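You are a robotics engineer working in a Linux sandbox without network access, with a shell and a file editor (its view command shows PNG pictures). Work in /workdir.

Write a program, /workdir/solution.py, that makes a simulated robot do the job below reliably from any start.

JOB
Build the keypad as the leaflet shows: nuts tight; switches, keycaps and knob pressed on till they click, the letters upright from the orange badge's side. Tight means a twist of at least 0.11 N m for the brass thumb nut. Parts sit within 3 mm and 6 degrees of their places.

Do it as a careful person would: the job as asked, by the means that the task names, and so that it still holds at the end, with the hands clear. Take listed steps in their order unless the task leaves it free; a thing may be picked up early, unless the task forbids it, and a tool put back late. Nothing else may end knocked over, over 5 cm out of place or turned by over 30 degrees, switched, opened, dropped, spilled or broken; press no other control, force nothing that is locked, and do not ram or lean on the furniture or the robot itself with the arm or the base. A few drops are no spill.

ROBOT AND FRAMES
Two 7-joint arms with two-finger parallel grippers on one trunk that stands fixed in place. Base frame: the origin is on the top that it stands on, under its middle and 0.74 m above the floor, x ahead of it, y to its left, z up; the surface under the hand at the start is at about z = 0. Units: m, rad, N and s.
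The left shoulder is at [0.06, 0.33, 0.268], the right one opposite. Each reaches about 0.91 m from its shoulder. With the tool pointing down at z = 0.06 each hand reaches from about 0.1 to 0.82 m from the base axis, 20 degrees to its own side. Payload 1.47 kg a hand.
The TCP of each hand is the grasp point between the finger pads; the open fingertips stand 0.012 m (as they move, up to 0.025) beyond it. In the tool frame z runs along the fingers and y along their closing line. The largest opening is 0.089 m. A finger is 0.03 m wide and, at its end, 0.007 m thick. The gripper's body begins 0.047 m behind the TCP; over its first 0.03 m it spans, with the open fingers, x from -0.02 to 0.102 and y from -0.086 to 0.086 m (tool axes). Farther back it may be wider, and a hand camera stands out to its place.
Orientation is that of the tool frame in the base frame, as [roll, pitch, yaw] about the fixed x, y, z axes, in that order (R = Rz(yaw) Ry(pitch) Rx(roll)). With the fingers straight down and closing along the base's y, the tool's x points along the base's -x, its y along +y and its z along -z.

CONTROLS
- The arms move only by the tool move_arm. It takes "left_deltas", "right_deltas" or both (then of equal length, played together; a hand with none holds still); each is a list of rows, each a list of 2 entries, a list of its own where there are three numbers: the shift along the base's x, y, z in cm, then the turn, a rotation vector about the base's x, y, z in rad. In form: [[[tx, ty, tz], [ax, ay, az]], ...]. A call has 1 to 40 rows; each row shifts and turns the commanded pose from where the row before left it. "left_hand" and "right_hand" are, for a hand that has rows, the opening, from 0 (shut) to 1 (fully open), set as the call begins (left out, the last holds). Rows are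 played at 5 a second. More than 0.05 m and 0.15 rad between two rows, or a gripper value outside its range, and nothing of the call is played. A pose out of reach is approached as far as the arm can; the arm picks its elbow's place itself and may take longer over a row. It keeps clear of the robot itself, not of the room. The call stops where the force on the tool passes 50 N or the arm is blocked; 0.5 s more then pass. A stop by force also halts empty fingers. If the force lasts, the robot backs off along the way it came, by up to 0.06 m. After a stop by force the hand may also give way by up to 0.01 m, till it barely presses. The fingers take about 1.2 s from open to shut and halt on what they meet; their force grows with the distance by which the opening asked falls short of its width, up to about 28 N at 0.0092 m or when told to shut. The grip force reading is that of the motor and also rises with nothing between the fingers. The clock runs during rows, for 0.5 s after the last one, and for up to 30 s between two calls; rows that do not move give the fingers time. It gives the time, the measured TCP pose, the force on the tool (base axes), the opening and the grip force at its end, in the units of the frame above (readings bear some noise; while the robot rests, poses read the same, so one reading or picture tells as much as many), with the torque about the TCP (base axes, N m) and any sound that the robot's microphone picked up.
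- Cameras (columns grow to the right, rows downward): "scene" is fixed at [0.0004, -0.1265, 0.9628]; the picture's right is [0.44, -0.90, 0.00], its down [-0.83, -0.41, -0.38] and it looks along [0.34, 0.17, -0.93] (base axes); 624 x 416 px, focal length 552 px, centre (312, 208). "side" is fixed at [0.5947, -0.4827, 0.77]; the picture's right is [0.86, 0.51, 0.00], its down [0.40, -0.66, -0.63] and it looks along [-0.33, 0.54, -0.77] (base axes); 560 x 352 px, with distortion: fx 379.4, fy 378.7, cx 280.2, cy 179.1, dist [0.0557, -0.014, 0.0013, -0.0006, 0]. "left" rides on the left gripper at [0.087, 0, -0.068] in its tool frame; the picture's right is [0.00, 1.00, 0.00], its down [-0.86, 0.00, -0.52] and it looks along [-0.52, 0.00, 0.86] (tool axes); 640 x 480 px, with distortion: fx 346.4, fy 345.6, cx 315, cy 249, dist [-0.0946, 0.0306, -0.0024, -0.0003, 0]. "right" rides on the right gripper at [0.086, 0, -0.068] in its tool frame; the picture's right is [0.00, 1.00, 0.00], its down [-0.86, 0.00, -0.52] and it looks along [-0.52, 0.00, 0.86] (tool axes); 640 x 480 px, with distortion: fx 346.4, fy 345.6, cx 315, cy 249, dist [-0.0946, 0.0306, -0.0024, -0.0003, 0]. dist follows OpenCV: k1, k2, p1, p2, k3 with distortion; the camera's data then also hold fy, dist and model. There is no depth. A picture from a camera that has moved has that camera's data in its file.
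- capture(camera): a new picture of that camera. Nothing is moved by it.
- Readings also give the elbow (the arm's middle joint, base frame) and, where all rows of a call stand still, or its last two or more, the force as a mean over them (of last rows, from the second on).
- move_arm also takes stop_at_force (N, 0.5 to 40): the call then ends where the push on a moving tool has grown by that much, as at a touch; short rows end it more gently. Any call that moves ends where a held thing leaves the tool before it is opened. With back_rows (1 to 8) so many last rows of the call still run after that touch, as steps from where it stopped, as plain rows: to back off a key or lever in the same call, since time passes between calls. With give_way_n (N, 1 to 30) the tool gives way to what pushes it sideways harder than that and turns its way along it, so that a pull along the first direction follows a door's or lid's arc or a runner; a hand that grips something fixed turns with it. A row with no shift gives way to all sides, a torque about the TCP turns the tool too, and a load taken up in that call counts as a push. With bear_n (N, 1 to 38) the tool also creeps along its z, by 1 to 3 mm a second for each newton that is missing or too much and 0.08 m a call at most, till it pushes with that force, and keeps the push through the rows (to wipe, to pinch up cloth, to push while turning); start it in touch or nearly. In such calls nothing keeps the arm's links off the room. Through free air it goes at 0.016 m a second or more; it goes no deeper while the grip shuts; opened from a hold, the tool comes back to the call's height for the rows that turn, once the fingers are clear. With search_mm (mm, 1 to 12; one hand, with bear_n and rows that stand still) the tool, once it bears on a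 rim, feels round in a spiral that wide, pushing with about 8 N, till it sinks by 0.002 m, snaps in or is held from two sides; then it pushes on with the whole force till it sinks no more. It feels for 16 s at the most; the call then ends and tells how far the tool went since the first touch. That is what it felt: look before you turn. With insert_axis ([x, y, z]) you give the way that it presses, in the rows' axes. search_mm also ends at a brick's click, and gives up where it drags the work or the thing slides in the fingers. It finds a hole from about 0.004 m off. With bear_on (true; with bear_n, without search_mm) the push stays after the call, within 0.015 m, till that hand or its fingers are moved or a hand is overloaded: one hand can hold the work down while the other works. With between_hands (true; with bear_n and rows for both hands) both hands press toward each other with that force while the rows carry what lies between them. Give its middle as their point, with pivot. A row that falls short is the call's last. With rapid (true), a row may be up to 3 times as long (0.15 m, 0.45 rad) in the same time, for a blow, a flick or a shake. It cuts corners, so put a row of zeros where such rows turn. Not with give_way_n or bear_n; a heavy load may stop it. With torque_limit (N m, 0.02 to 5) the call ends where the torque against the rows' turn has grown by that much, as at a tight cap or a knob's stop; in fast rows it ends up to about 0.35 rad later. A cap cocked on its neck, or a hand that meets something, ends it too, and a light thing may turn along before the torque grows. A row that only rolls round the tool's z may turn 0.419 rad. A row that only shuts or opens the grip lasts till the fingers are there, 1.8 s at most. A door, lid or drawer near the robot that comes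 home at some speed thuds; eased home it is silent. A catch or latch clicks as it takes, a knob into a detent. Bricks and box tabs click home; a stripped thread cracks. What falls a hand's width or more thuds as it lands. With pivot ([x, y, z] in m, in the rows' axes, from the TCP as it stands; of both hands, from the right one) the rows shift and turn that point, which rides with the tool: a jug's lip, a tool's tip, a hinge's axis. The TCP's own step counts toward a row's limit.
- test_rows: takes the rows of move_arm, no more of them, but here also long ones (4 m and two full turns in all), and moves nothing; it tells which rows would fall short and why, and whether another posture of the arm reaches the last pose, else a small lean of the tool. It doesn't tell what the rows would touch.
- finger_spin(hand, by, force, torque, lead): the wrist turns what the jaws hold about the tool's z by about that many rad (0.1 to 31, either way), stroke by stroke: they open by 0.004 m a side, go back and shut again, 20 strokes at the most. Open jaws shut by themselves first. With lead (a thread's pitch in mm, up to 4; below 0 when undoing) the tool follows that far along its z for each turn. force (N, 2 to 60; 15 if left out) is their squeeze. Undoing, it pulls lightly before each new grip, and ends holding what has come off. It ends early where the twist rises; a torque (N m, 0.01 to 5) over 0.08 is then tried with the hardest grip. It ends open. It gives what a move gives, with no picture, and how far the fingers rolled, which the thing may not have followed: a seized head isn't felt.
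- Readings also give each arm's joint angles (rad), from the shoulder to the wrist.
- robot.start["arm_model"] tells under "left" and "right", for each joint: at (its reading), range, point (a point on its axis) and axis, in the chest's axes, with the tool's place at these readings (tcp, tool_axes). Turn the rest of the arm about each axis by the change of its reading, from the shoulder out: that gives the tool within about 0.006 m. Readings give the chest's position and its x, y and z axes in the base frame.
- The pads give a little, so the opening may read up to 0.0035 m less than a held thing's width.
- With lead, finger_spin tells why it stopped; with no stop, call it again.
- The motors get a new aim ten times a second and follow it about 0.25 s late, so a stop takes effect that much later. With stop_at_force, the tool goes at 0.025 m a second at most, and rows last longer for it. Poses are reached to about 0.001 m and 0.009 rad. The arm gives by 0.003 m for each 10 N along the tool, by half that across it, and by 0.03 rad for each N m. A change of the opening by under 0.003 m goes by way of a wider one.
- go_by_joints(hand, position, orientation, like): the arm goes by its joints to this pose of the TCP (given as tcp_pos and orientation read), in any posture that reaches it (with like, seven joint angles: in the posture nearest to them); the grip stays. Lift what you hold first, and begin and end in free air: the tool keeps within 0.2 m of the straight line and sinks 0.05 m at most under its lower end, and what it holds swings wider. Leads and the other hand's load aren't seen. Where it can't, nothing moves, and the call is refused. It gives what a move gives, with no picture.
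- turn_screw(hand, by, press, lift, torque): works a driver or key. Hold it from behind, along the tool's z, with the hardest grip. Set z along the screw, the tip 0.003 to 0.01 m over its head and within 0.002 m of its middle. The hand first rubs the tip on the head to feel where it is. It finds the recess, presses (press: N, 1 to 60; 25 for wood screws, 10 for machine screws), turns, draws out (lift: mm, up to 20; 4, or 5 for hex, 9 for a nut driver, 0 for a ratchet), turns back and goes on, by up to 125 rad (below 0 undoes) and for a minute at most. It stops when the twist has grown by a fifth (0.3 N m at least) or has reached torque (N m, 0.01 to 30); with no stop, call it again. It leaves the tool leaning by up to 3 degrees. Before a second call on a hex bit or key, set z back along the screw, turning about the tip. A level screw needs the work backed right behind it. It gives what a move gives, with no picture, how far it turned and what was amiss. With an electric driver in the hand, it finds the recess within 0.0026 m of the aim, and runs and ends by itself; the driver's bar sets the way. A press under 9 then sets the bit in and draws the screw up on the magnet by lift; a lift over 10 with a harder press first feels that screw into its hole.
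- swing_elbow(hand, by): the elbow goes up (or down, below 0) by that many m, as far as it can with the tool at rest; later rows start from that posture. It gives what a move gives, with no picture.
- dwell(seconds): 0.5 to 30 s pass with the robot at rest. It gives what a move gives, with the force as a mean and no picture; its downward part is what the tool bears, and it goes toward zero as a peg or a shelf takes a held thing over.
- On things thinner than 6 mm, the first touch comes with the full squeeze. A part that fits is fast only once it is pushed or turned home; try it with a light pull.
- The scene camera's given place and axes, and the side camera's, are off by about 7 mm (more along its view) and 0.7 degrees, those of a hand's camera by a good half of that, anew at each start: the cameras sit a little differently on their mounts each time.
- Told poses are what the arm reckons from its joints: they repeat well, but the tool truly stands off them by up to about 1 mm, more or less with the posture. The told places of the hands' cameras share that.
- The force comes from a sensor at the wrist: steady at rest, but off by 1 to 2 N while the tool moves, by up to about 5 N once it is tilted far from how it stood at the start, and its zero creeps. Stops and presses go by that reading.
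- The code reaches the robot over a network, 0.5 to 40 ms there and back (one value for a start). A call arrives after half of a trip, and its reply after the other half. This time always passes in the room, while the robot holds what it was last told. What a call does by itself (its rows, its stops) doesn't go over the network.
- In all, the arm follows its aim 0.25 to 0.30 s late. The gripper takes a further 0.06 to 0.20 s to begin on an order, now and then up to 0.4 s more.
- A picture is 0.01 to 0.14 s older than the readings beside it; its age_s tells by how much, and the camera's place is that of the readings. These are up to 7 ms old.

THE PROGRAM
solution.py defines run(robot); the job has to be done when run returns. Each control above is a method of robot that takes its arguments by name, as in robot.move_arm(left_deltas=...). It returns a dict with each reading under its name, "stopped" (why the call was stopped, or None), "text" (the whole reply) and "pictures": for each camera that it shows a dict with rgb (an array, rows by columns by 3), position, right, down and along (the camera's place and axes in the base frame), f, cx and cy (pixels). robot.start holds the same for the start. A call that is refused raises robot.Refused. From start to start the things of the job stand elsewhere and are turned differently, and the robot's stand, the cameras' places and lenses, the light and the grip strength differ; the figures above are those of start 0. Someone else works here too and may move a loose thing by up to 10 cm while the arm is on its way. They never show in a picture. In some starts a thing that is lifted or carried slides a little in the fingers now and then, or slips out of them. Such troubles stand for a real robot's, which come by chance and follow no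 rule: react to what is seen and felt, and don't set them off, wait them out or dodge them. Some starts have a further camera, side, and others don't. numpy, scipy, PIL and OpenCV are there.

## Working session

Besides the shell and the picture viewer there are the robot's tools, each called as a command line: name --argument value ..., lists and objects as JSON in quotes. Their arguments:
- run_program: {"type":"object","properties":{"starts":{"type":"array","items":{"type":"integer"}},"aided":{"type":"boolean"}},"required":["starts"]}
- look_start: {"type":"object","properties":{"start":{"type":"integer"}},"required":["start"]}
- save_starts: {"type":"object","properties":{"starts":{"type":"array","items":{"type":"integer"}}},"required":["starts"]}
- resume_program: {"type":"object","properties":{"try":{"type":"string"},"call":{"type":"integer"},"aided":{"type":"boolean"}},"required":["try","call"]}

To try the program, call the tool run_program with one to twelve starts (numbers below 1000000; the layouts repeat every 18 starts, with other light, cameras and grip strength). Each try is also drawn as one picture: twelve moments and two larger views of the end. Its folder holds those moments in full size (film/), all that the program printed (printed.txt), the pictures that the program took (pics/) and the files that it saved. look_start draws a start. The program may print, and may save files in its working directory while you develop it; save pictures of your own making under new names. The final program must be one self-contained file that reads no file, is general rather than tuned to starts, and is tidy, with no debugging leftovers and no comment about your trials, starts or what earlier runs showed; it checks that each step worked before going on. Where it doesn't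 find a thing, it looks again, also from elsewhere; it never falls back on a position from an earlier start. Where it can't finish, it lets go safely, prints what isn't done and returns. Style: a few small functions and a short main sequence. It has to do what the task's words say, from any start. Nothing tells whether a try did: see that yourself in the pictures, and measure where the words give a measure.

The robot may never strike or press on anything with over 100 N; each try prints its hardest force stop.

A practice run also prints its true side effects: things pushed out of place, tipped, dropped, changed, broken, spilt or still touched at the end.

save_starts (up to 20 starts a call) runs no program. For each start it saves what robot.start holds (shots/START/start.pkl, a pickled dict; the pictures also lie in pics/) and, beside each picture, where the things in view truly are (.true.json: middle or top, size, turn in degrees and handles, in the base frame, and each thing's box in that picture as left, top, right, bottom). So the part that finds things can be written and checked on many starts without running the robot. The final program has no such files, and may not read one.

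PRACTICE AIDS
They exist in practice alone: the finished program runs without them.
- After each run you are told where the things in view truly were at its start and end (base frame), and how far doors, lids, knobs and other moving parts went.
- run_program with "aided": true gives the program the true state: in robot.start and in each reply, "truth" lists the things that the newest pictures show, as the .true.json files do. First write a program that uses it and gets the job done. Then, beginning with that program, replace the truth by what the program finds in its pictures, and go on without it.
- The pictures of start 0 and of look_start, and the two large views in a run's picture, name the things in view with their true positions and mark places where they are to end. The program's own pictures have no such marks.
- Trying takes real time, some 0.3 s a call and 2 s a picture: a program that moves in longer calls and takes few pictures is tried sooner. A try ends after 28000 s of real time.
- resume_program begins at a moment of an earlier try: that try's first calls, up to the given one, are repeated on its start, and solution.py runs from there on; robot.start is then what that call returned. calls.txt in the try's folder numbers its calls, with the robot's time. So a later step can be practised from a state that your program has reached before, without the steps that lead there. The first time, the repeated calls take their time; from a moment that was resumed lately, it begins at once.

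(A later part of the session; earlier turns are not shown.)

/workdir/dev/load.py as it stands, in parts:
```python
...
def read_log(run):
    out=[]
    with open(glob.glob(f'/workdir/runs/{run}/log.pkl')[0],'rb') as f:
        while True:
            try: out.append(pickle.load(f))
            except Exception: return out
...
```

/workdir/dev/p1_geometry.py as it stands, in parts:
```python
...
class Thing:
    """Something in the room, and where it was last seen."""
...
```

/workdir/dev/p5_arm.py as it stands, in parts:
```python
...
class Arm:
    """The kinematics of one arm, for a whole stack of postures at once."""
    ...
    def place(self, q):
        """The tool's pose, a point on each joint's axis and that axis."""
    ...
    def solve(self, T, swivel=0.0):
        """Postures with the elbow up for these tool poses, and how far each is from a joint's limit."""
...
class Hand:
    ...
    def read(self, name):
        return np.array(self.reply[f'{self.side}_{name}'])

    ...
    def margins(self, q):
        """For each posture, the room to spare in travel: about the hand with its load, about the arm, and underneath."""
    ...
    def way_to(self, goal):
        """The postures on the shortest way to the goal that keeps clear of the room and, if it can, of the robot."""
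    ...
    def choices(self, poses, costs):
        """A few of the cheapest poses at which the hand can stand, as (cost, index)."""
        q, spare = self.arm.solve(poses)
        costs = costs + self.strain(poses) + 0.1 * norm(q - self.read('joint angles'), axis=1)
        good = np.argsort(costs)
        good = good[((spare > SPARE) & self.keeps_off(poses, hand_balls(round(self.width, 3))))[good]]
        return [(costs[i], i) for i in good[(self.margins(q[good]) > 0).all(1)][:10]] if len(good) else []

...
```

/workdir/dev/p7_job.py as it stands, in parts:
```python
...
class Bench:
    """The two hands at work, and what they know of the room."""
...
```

```bash
cd /workdir; cat dev/lab.py | head -30; cat > tmp/y1.py <<'E'
import sys; sys.path.insert(0,'/workdir/dev')
exec(open('/workdir/dev/load.py').read())
class R: pass
r=R(); r.start=pickle.load(open('/workdir/shots/13/start.pkl','rb')); b=Bench(r)
L=read_log('028_start85'); l=L[-1]
b.room.things=[Thing(k,T) for k,T in l['things'] if k!='cloth']
h=b.hands[0]; h.reply=dict(h.reply); h.reply['left_width']=0.0888
for q in ([2.11, -1.23, -1.03, 2.97, -1.02, 1.32, -3.06],[2.2, -1.36, -0.88, 2.88, -0.88, 1.53, -3.02],[2.44, -1.41, -0.67, 2.62, -0.71, 1.82, -2.91]):
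    q=np.array(q); h.reply['left_joint angles']=q
    print('elbow',h.arm.place(q[None])[1][0,3], 'margins',h.margins(q[None]))
    for c,i in h.choices(h.rests,0):
        g=h.arm.solve(h.rests[i][None])[0][0]
        qq=np.linspace(q,g,12); print(g.round(2),len(h.way_to(g)),(h.margins(qq)*1e3).round().T.tolist())
print(h.arm.range)
E
python3 tmp/y1.py
```

```text
exec(open('/workdir/dev/load.py').read())
KIND={'keypad base':'base','foam strip':'foam','keypad circuit board':'circuit','switch plate':'plate','brass thumb nut':'nut','key switch':'switch','volume knob':'knob',**{c+' keycap':c for c in CAPS}}
def true_pose(t): return pose([*t['centre'][:2],t['foot_top_z'][0]],t['yaw']*DEG*Z)
def board_of(L):
    f=[t for l in L for t in (l['truth'] or []) if 'foam' in t['name']][0]['centre']
    return pose([f[0]-0.09,f[1]-0.07,0],-90*DEG*Z)
RUNS=[f'018_start{s}' for s in (19,21,25,26,29,30,34,35)]
elbow [0.236 0.536 0.391] margins [[ 0.012 -0.041  0.057]]
[-0.32 -0.72  0.    1.96 -0.    1.9  -2.68] 0 [[12.0, 12.0, 12.0, 12.0, 12.0, 12.0, 12.0, 12.0, 12.0, 12.0, 12.0, 12.0], [-41.0, -68.0, -81.0, -80.0, -65.0, -37.0, -1.0, 12.0, 12.0, 12.0, 12.0, 12.0], [57.0, 85.0, 118.0, 154.0, 192.0, 230.0, 268.0, 304.0, 337.0, 367.0, 393.0, 417.0]]
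[-0.32 -0.72  0.    1.96 -0.    1.9  -1.89] 0 [[12.0, 12.0, 12.0, 12.0, 12.0, 12.0, 12.0, 12.0, 12.0, 12.0, 12.0, 12.0], [-41.0, -68.0, -81.0, -80.0, -65.0, -37.0, -1.0, 12.0, 12.0, 12.0, 12.0, 12.0], [57.0, 85.0, 118.0, 154.0, 192.0, 230.0, 268.0, 304.0, 337.0, 368.0, 394.0, 417.0]]
[-0.32 -0.72  0.    1.96 -0.    1.9  -1.11] 0 [[12.0, 12.0, 12.0, 12.0, 12.0, 12.0, 12.0, 12.0, 12.0, 12.0, 12.0, 12.0], [-41.0, -68.0, -81.0, -80.0, -65.0, -37.0, -1.0, 12.0, 12.0, 12.0, 12.0, 12.0], [57.0, 85.0, 118.0, 154.0, 192.0, 231.0, 269.0, 305.0, 339.0, 368.0, 394.0, 417.0]]
[-0.32 -0.72  0.    1.96 -0.    1.9  -0.32] 0 [[12.0, 12.0, 12.0, 12.0, 12.0, 12.0, 12.0, 12.0, 12.0, 12.0, 12.0, 12.0], [-41.0, -68.0, -81.0, -80.0, -65.0, -37.0, -1.0, 12.0, 12.0, 12.0, 12.0, 12.0], [57.0, 85.0, 118.0, 154.0, 192.0, 232.0, 270.0, 306.0, 338.0, 367.0, 393.0, 417.0]]
[-0.32 -0.72  0.    1.96 -0.    1.9   0.46] 0 [[12.0, 12.0, 12.0, 12.0, 12.0, 12.0, 12.0, 12.0, 12.0, 12.0, 12.0, 12.0], [-41.0, -68.0, -81.0, -80.0, -65.0, -37.0, -1.0, 12.0, 12.0, 12.0, 12.0, 12.0], [57.0, 85.0, 118.0, 154.0, 193.0, 233.0, 270.0, 304.0, 337.0, 367.0, 393.0, 417.0]]
[-0.32 -0.72  0.    1.96 -0.    1.9   1.25] 0 [[12.0, 12.0, 12.0, 12.0, 12.0, 12.0, 12.0, 12.0, 12.0, 12.0, 12.0, 12.0], [-41.0, -68.0, -81.0, -80.0, -65.0, -37.0, -1.0, 12.0, 12.0, 12.0, 12.0, 12.0], [57.0, 85.0, 118.0, 155.0, 194.0, 233.0, 269.0, 304.0, 337.0, 367.0, 394.0, 417.0]]
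[-0.32 -0.72  0.    1.96 -0.    1.9   2.03] 0 [[12.0, 12.0, 12.0, 12.0, 12.0, 12.0, 12.0, 12.0, 12.0, 12.0, 12.0, 12.0], [-41.0, -68.0, -81.0, -80.0, -65.0, -37.0, -1.0, 12.0, 12.0, 12.0, 12.0, 12.0], [57.0, 85.0, 118.0, 156.0, 196.0, 232.0, 268.0, 304.0, 337.0, 368.0, 394.0, 417.0]]
[-0.32 -0.72  0.    1.96 -0.    1.9   2.82] 0 [[12.0, 12.0, 12.0, 12.0, 12.0, 12.0, 12.0, 12.0, 12.0, 12.0, 12.0, 12.0], [-41.0, -68.0, -81.0, -80.0, -65.0, -37.0, -1.0, 12.0, 12.0, 12.0, 12.0, 12.0], [57.0, 85.0, 118.0, 156.0, 195.0, 231.0, 268.0, 304.0, 338.0, 368.0, 393.0, 417.0]]
elbow [0.257 0.532 0.362] margins [[ 0.012 -0.037  0.107]]
[-0.32 -0.72  0.    1.96 -0.    1.9  -2.68] 0 [[12.0, 12.0, 12.0, 12.0, 12.0, 12.0, 12.0, 12.0, 12.0, 12.0, 12.0, 12.0], [-37.0, -71.0, -90.0, -92.0, -78.0, -51.0, -12.0, 12.0, 12.0, 12.0, 12.0, 12.0], [107.0, 136.0, 167.0, 199.0, 233.0, 265.0, 296.0, 326.0, 353.0, 377.0, 398.0, 417.0]]
[-0.32 -0.72  0.    1.96 -0.    1.9  -1.89] 0 [[12.0, 12.0, 12.0, 12.0, 12.0, 12.0, 12.0, 12.0, 12.0, 12.0, 12.0, 12.0], [-37.0, -71.0, -90.0, -92.0, -78.0, -51.0, -12.0, 12.0, 12.0, 12.0, 12.0, 12.0], [107.0, 136.0, 167.0, 200.0, 233.0, 265.0, 297.0, 326.0, 354.0, 378.0, 399.0, 417.0]]
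[-0.32 -0.72  0.    1.96 -0.    1.9  -1.11] 0 [[12.0, 12.0, 12.0, 12.0, 12.0, 12.0, 12.0, 12.0, 12.0, 12.0, 12.0, 12.0], [-37.0, -71.0, -90.0, -92.0, -78.0, -51.0, -12.0, 12.0, 12.0, 12.0, 12.0, 12.0], [107.0, 136.0, 167.0, 199.0, 233.0, 266.0, 297.0, 327.0, 354.0, 378.0, 398.0, 417.0]]
[-0.32 -0.72  0.    1.96 -0.    1.9  -0.32] 0 [[12.0, 12.0, 12.0, 12.0, 12.0, 12.0, 12.0, 12.0, 12.0, 12.0, 12.0, 12.0], [-37.0, -71.0, -90.0, -92.0, -78.0, -51.0, -12.0, 12.0, 12.0, 12.0, 12.0, 12.0], [107.0, 136.0, 167.0, 200.0, 233.0, 266.0, 299.0, 327.0, 353.0, 377.0, 398.0, 417.0]]
[-0.32 -0.72  0.    1.96 -0.    1.9   0.46] 0 [[12.0, 12.0, 12.0, 12.0, 12.0, 12.0, 12.0, 12.0, 12.0, 12.0, 12.0, 12.0], [-37.0, -71.0, -90.0, -92.0, -78.0, -51.0, -12.0, 12.0, 12.0, 12.0, 12.0, 12.0], [107.0, 136.0, 167.0, 200.0, 234.0, 267.0, 298.0, 326.0, 353.0, 377.0, 398.0, 417.0]]
[-0.32 -0.72  0.    1.96 -0.    1.9   1.25] 0 [[12.0, 12.0, 12.0, 12.0, 12.0, 12.0, 12.0, 12.0, 12.0, 12.0, 12.0, 12.0], [-37.0, -71.0, -90.0, -92.0, -78.0, -51.0, -12.0, 12.0, 12.0, 12.0, 12.0, 12.0], [107.0, 136.0, 167.0, 200.0, 234.0, 267.0, 297.0, 326.0, 353.0, 377.0, 399.0, 417.0]]
[-0.32 -0.72  0.    1.96 -0.    1.9   2.03] 0 [[12.0, 12.0, 12.0, 12.0, 12.0, 12.0, 12.0, 12.0, 12.0, 12.0, 12.0, 12.0], [-37.0, -71.0, -90.0, -92.0, -78.0, -51.0, -12.0, 12.0, 12.0, 12.0, 12.0, 12.0], [107.0, 136.0, 167.0, 200.0, 235.0, 266.0, 296.0, 326.0, 353.0, 378.0, 399.0, 417.0]]
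[-0.32 -0.72  0.    1.96 -0.    1.9   2.82] 0 [[12.0, 12.0, 12.0, 12.0, 12.0, 12.0, 12.0, 12.0, 12.0, 12.0, 12.0, 12.0], [-37.0, -71.0, -90.0, -92.0, -78.0, -51.0, -12.0, 12.0, 12.0, 12.0, 12.0, 12.0], [107.0, 136.0, 167.0, 201.0, 234.0, 265.0, 297.0, 326.0, 354.0, 378.0, 398.0, 417.0]]
elbow [0.297 0.487 0.356] margins [[0.012 0.008 0.207]]
[-0.32 -0.72  0.    1.96 -0.    1.9  -2.68] 0 [[12.0, 12.0, 12.0, 12.0, 12.0, 12.0, 12.0, 12.0, 12.0, 12.0, 12.0, 12.0], [8.0, -43.0, -76.0, -90.0, -85.0, -63.0, -26.0, 12.0, 12.0, 12.0, 12.0, 12.0], [207.0, 232.0, 256.0, 280.0, 304.0, 326.0, 346.0, 364.0, 381.0, 395.0, 407.0, 417.0]]
[-0.32 -0.72  0.    1.96 -0.    1.9  -1.89] 0 [[12.0, 12.0, 12.0, 12.0, 12.0, 12.0, 12.0, 12.0, 12.0, 12.0, 12.0, 12.0], [8.0, -43.0, -76.0, -90.0, -85.0, -63.0, -26.0, 12.0, 12.0, 12.0, 12.0, 12.0], [207.0, 232.0, 256.0, 281.0, 304.0, 326.0, 347.0, 365.0, 382.0, 396.0, 407.0, 417.0]]
[-0.32 -0.72  0.    1.96 -0.    1.9  -1.11] 0 [[12.0, 12.0, 12.0, 12.0, 12.0, 12.0, 12.0, 12.0, 12.0, 12.0, 12.0, 12.0], [8.0, -43.0, -76.0, -90.0, -85.0, -63.0, -26.0, 12.0, 12.0, 12.0, 12.0, 12.0], [207.0, 232.0, 256.0, 281.0, 304.0, 327.0, 348.0, 365.0, 381.0, 395.0, 407.0, 417.0]]
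[-0.32 -0.72  0.    1.96 -0.    1.9  -0.32] 0 [[12.0, 12.0, 12.0, 12.0, 12.0, 12.0, 12.0, 12.0, 12.0, 12.0, 12.0, 12.0], [8.0, -43.0, -76.0, -90.0, -85.0, -63.0, -26.0, 12.0, 12.0, 12.0, 12.0, 12.0], [207.0, 232.0, 256.0, 281.0, 305.0, 327.0, 347.0, 364.0, 380.0, 394.0, 406.0, 417.0]]
[-0.32 -0.72  0.    1.96 -0.    1.9   0.46] 0 [[12.0, 12.0, 12.0, 12.0, 12.0, 12.0, 12.0, 12.0, 12.0, 12.0, 12.0, 12.0], [8.0, -43.0, -76.0, -90.0, -85.0, -63.0, -26.0, 12.0, 12.0, 12.0, 12.0, 12.0], [207.0, 232.0, 257.0, 282.0, 305.0, 326.0, 346.0, 364.0, 380.0, 394.0, 406.0, 417.0]]
[-0.32 -0.72  0.    1.96 -0.    1.9   1.25] 0 [[12.0, 12.0, 12.0, 12.0, 12.0, 12.0, 12.0, 12.0, 12.0, 12.0, 12.0, 12.0], [8.0, -43.0, -76.0, -90.0, -85.0, -63.0, -26.0, 12.0, 12.0, 12.0, 12.0, 12.0], [207.0, 232.0, 257.0, 282.0, 304.0, 326.0, 346.0, 364.0, 380.0, 395.0, 407.0, 417.0]]
[-0.32 -0.72  0.    1.96 -0.    1.9   2.03] 0 [[12.0, 12.0, 12.0, 12.0, 12.0, 12.0, 12.0, 12.0, 12.0, 12.0, 12.0, 12.0], [8.0, -43.0, -76.0, -90.0, -85.0, -63.0, -26.0, 12.0, 12.0, 12.0, 12.0, 12.0], [207.0, 232.0, 257.0, 282.0, 304.0, 325.0, 346.0, 364.0, 381.0, 396.0, 407.0, 417.0]]
[-0.32 -0.72  0.    1.96 -0.    1.9   2.82] 0 [[12.0, 12.0, 12.0, 12.0, 12.0, 12.0, 12.0, 12.0, 12.0, 12.0, 12.0, 12.0], [8.0, -43.0, -76.0, -90.0, -85.0, -63.0, -26.0, 12.0, 12.0, 12.0, 12.0, 12.0], [207.0, 232.0, 257.0, 281.0, 304.0, 326.0, 346.0, 365.0, 382.0, 395.0, 406.0, 417.0]]
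[[-3.054  3.054]
 [-2.025  2.059]
 [-3.054  3.054]
 [-0.052  3.159]
 [-3.054  3.054]
 [-1.658  3.107]
 [-3.054  3.054]]
```

```bash
cd /workdir; cat > dev/elbow.py <<'E'
import sys,re
exec(open('/workdir/dev/load.py').read())
st=pickle.load(open('/workdir/shots/13/start.pkl','rb')); A={s[0]:Arm(st,s) for s in('left','right')}
for d in sorted(glob.glob('/workdir/runs/%s*'%sys.argv[1])):
    rows=[]
    for l in open(d+'/out.txt'):
        m=re.match(r' *#(\d+) (\w\w) ([lr]) (\[.*?\]).* q (\[.*?\])',l)
        if m:
            q=np.array(eval(m[5])); e=A[m[3]].place(q[None])[1][0,3]
            rows.append((abs(e[1]),abs(q[2]),m[1],m[2],m[3],m[4],q))
    a=max(rows,key=lambda r:r[0]); b=max(rows,key=lambda r:r[1])
    print(d[-7:],f'elbow y {a[0]:.3f} #{a[2]} {a[3]} {a[4]} {a[5]} q3 {a[6][2]} | q3 max {b[1]} #{b[2]} {b[3]} {b[4]} y {b[0]:.3f} {b[5]}')
E
python3 dev/elbow.py 028; python3 dev/elbow.py 020
```

```text
start73 elbow y 0.473 #260 go l [180.2 251.9  88.1] q3 0.0 | q3 max 0.98 #155 mo r y 0.171 [336.4  87.9 107.2]
start76 elbow y 0.479 #417 go r [ 148.8 -230.7   71.5] q3 -0.01 | q3 max 0.97 #299 fi l y 0.272 [322.6 -86.6  58.2]
start77 elbow y 0.487 #32 go r [ 141.4 -132.    99.9] q3 0.03 | q3 max 0.13 #139 go l y 0.321 [418.8 239.1  73.8]
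start81 elbow y 0.452 #159 go l [219.1  99.3 270.4] q3 0.0 | q3 max 0.75 #190 fi r y 0.185 [336.4  46.8  59. ]
start84 elbow y 0.471 #261 go l [207.  127.  269.7] q3 0.01 | q3 max 0.16 #48 mo r y 0.309 [215.    0.6  93.1]
start85 elbow y 0.536 #148 mo l [144.8 121.8 101.7] q3 -1.03 | q3 max 1.21 #146 mo l y 0.509 [146.3 121.7  51.5]
start86 elbow y 0.489 #201 go l [162.8 237.8  93.6] q3 -0.01 | q3 max 1.15 #186 fi l y 0.297 [271.8 -44.2  59.4]
start87 elbow y 0.442 #145 go r [ 135.8 -130.3   55.7] q3 0.04 | q3 max 1.01 #161 fi l y 0.278 [321.9 -87.4  57.7]
start88 elbow y 0.441 #456 mo r [175.  -91.8  79.6] q3 -0.01 | q3 max 0.95 #201 fi l y 0.241 [ 321.6 -137.4   59.2]
start89 elbow y 0.479 #423 go l [127.  132.9  73.6] q3 -0.03 | q3 max 1.08 #211 fi l y 0.275 [271.3 -86.1  57.4]
start36 elbow y 0.445 #63 go r [ 228.7 -186.7  122.6] q3 -0.01 | q3 max 0.33 #130 fi l y 0.309 [321.9 136.9  55.4]
start37 elbow y 0.452 #245 go l [221.   99.4 269.9] q3 -0.02 | q3 max 0.82 #147 fi r y 0.154 [336.3  86.1  59.3]
start38 elbow y 0.524 #2 mo l [409.3 315.1 357.4] q3 -0.82 | q3 max 0.82 #2 mo l y 0.524 [409.3 315.1 357.4]
start39 elbow y 0.438 #30 go r [230.  -99.6 270.4] q3 0.04 | q3 max 1.06 #189 fi l y 0.298 [300.5 -11.2  58.7]
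start41 elbow y 0.439 #30 go r [229.6 -99.3 269.5] q3 0.04 | q3 max 0.33 #329 fi r y 0.089 [377.1 245.1  50.2]
start42 elbow y 0.444 #287 go l [ 65.  113.7  53.5] q3 0.03 | q3 max 0.62 #165 fi r y 0.300 [ 320.5 -137.7   55.6]
start43 elbow y 0.439 #30 go r [229.3 -99.5 269.9] q3 0.04 | q3 max 1.19 #160 fi r y 0.252 [ 316.2 -143.    55.7]
start44 elbow y 0.445 #278 mo r [ 187.9 -136.7   87.8] q3 -0.04 | q3 max 0.95 #170 mo r y 0.287 [270.3 -86.8  56.7]
start46 elbow y 0.439 #30 go r [230.  -99.9 270.6] q3 0.03 | q3 max 0.15 #78 mo r y 0.331 [220.4 -30.8  94.5]
start47 elbow y 0.446 #381 go r [ 169.3 -131.6   75.9] q3 -0.02 | q3 max 0.85 #128 fi r y 0.279 [ 285.1 -187.7   56.2]
```

```bash
cd /workdir; cat > dev/elbow2.py <<'E'
import sys,re
exec(open('/workdir/dev/load.py').read())
st=pickle.load(open('/workdir/shots/13/start.pkl','rb')); A={s[0]:Arm(st,s) for s in('left','right')}
out=[]
for d in sorted(sum([glob.glob('/workdir/runs/%s*'%a) for a in sys.argv[1:]],[])):
    prev=None; cur=None
    for l in open(d+'/out.txt'):
        m=re.match(r' *#(\d+) (\w\w) ([lr]) (\[.*?\]).* q (\[.*?\])',l)
        if not m: continue
        q=np.array(eval(m[5])); T,P,_=A[m[3]].place(q[None]); e=P[0,3]; r=norm((T[0,:3,3]-P[0,0])[:2])
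        s=f'{q[2]:+.1f}/{abs(e[1])*100:.0f}/{q[6]:+.1f}'
        if m[2]=='fi':
            if cur is None: cur=[r,d[-2:],m[3],m[4][:12],prev,'>']
            cur.append(s)
        elif cur and m[2]=='go': out.append(cur+['>',prev]); cur=None
        prev=s
for c in sorted(out): print(f'r{c[0]*1e3:.0f}',*c[1:])
E
python3 dev/elbow2.py 028 020
```

```text
r226 85 l [145.  121.8 -0.0/42/-2.4 > -0.7/46/-3.1 -0.7/46/-3.1 -0.3/44/-1.9 -0.5/45/-2.9 > -0.7/49/-2.9
r239 86 r [ 269.4 -217 +0.0/37/-0.6 > +0.7/29/+2.4 +0.7/29/+2.2 +0.5/32/+1.2 > +0.4/33/+1.2
r266 47 r [ 285.1 -187 +0.0/36/+0.6 > +0.8/28/+2.9 +0.8/28/+2.8 +0.3/34/+0.2 > +0.3/35/+0.4
r318 81 l [359.5 219.5 -0.0/33/+0.2 > -0.2/34/-2.9 -0.2/34/-2.8 -0.1/33/-1.7 > -0.1/35/-1.8
r319 43 r [ 315.3 -143 -0.0/33/-1.2 > +1.2/25/+3.1 +1.2/25/+3.1 +0.5/30/-0.0 > +0.5/31/+0.0
r322 44 l [272.1  87.1 -0.0/33/+0.3 > -0.1/33/-2.8 +0.1/32/-2.7 +0.2/31/-1.5 > +0.2/35/-1.6
r322 44 r [270.9 -87.  -0.0/33/-2.8 > +0.7/30/+2.4 +0.9/29/+2.0 > +0.8/30/+2.0
r323 89 l [271.2  87.6 +0.0/33/-1.2 > +0.0/32/-2.9 +0.1/32/-2.7 +0.4/31/+0.1 > +0.3/34/-0.2
r323 42 r [ 321.2 -137 +0.0/32/-1.5 > +0.6/30/+2.8 +0.6/30/+2.8 +0.6/30/+0.3 > +0.6/31/+0.3
r324 38 l [321.  136.7 +0.1/32/+2.7 > -0.0/32/-2.7 +0.2/31/-0.8 +0.5/30/+2.0 > +0.5/32/+1.9
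r326 36 l [322.2 136.7 -0.0/33/-0.9 > -0.0/32/-2.7 +0.0/32/-2.7 +0.3/31/+0.4 > +0.3/33/+0.1
r357 76 l [323.5  87.4 -0.0/30/-2.9 > +0.2/30/-2.7 +0.3/30/-2.8 +0.3/30/-1.4 > +0.3/32/-1.6
r369 37 r [336.8 -88.2 -0.0/30/-0.3 > +0.3/30/+2.6 +0.3/30/+2.7 +0.3/30/+1.5 > +0.3/31/+1.6
r369 73 r [335.7 -86.4 +0.0/30/+0.2 > +0.3/30/+2.7 +0.3/30/+2.7 +0.4/29/-0.1 > +0.3/31/+0.5
r390 47 r [291.2 -14.4 -0.1/27/+2.6 > +0.2/27/+2.8 +0.3/27/+2.6 +0.5/28/-0.2 > +0.4/30/+0.4
r393 88 l [322.5  36.8 -0.1/28/-1.3 > +0.4/28/-2.6 +0.6/28/-2.6 +0.5/28/-1.2 +0.6/28/-2.6 > +0.6/29/-3.0
r393 47 r [291.4 -15.3 +0.1/27/+2.4 > +0.3/28/-1.0 > +0.3/30/-0.7
r396 38 r [321.9 -35.5 +0.0/28/+2.4 > +0.2/28/+2.6 +0.2/28/+2.6 +0.3/28/+1.1 > +0.3/30/+1.2
r417 39 l [301.6 -11.  +0.1/26/+2.9 > +0.7/28/-2.4 +1.1/30/-3.1 +0.7/27/-1.0 > +0.7/28/-1.2
r432 86 l [272.6 -44.8 +0.2/25/-2.6 > +0.8/27/-2.6 +1.1/30/-3.1 +0.8/27/-1.2 > +0.9/28/-1.6
r449 42 r [321.5  36.4 +0.0/24/+1.0 > +0.0/24/+2.9 +0.1/24/+2.7 +0.5/25/-0.2 > +0.4/27/+0.4
r463 43 r [357.1  25.5 +0.0/24/-2.5 > -0.1/23/+2.8 -0.8/18/+3.1 -0.3/22/+1.4 > -0.4/25/+2.0
r467 89 l [271.4 -86.3 +0.0/22/+1.1 > +1.1/27/-3.0 +1.1/28/-3.0 +0.6/24/-0.7 > +0.7/26/-0.9
r467 81 r [336.4  46.8 +0.0/23/-0.5 > -0.8/19/+3.1 -0.7/19/+3.1 -0.3/21/+1.7 > -0.3/24/+1.9
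r490 87 r [320.9  86.3 +0.0/21/-1.6 > -0.9/16/+3.1 -0.8/16/+3.1 -0.2/20/+0.5 > -0.3/22/+0.7
r492 87 l [322.2 -87.8 -0.0/21/+1.0 > +1.0/27/-2.9 +1.0/28/-2.9 +0.8/25/-1.7 > +0.9/27/-1.9
r492 76 l [323.1 -87.1 -0.1/21/-2.1 > +0.8/25/-2.5 +1.0/27/-2.9 +0.6/24/-0.9 > +0.7/26/-1.0
r498 37 r [336.3  86.1 -0.0/21/+1.0 > -0.8/15/+3.1 -0.8/15/+3.1 -0.2/19/+0.7 > -0.3/22/+0.8
r503 73 r [337.   87.2 +0.0/21/+1.0 > -0.8/15/+3.1 -0.8/15/+3.1 -0.6/17/+2.6 > -1.0/17/+3.1
r535 88 l [ 321.9 -136 +0.0/18/-1.0 > +0.9/24/-2.9 +0.9/24/-2.8 +0.5/21/-0.6 > +0.6/22/-0.7
r558 39 l [ 273.4 -185 -0.0/15/+2.6 > +0.9/20/-2.4 +0.8/19/-1.9 > +0.9/21/-2.1
r593 41 r [203.4 246.9 +0.0/12/+2.9 > -0.1/12/+2.7 -0.1/12/+2.5 +0.1/12/+1.9 > -0.1/14/+2.5
r659 41 r [377.5 244.9 -0.0/11/+3.0 > +0.2/12/+1.6 > +0.2/13/+1.7
r659 41 r [377.1 245.1 +0.0/11/+0.0 > -0.3/9/+2.9 +0.1/11/+1.0 > -0.0/11/+1.6
```

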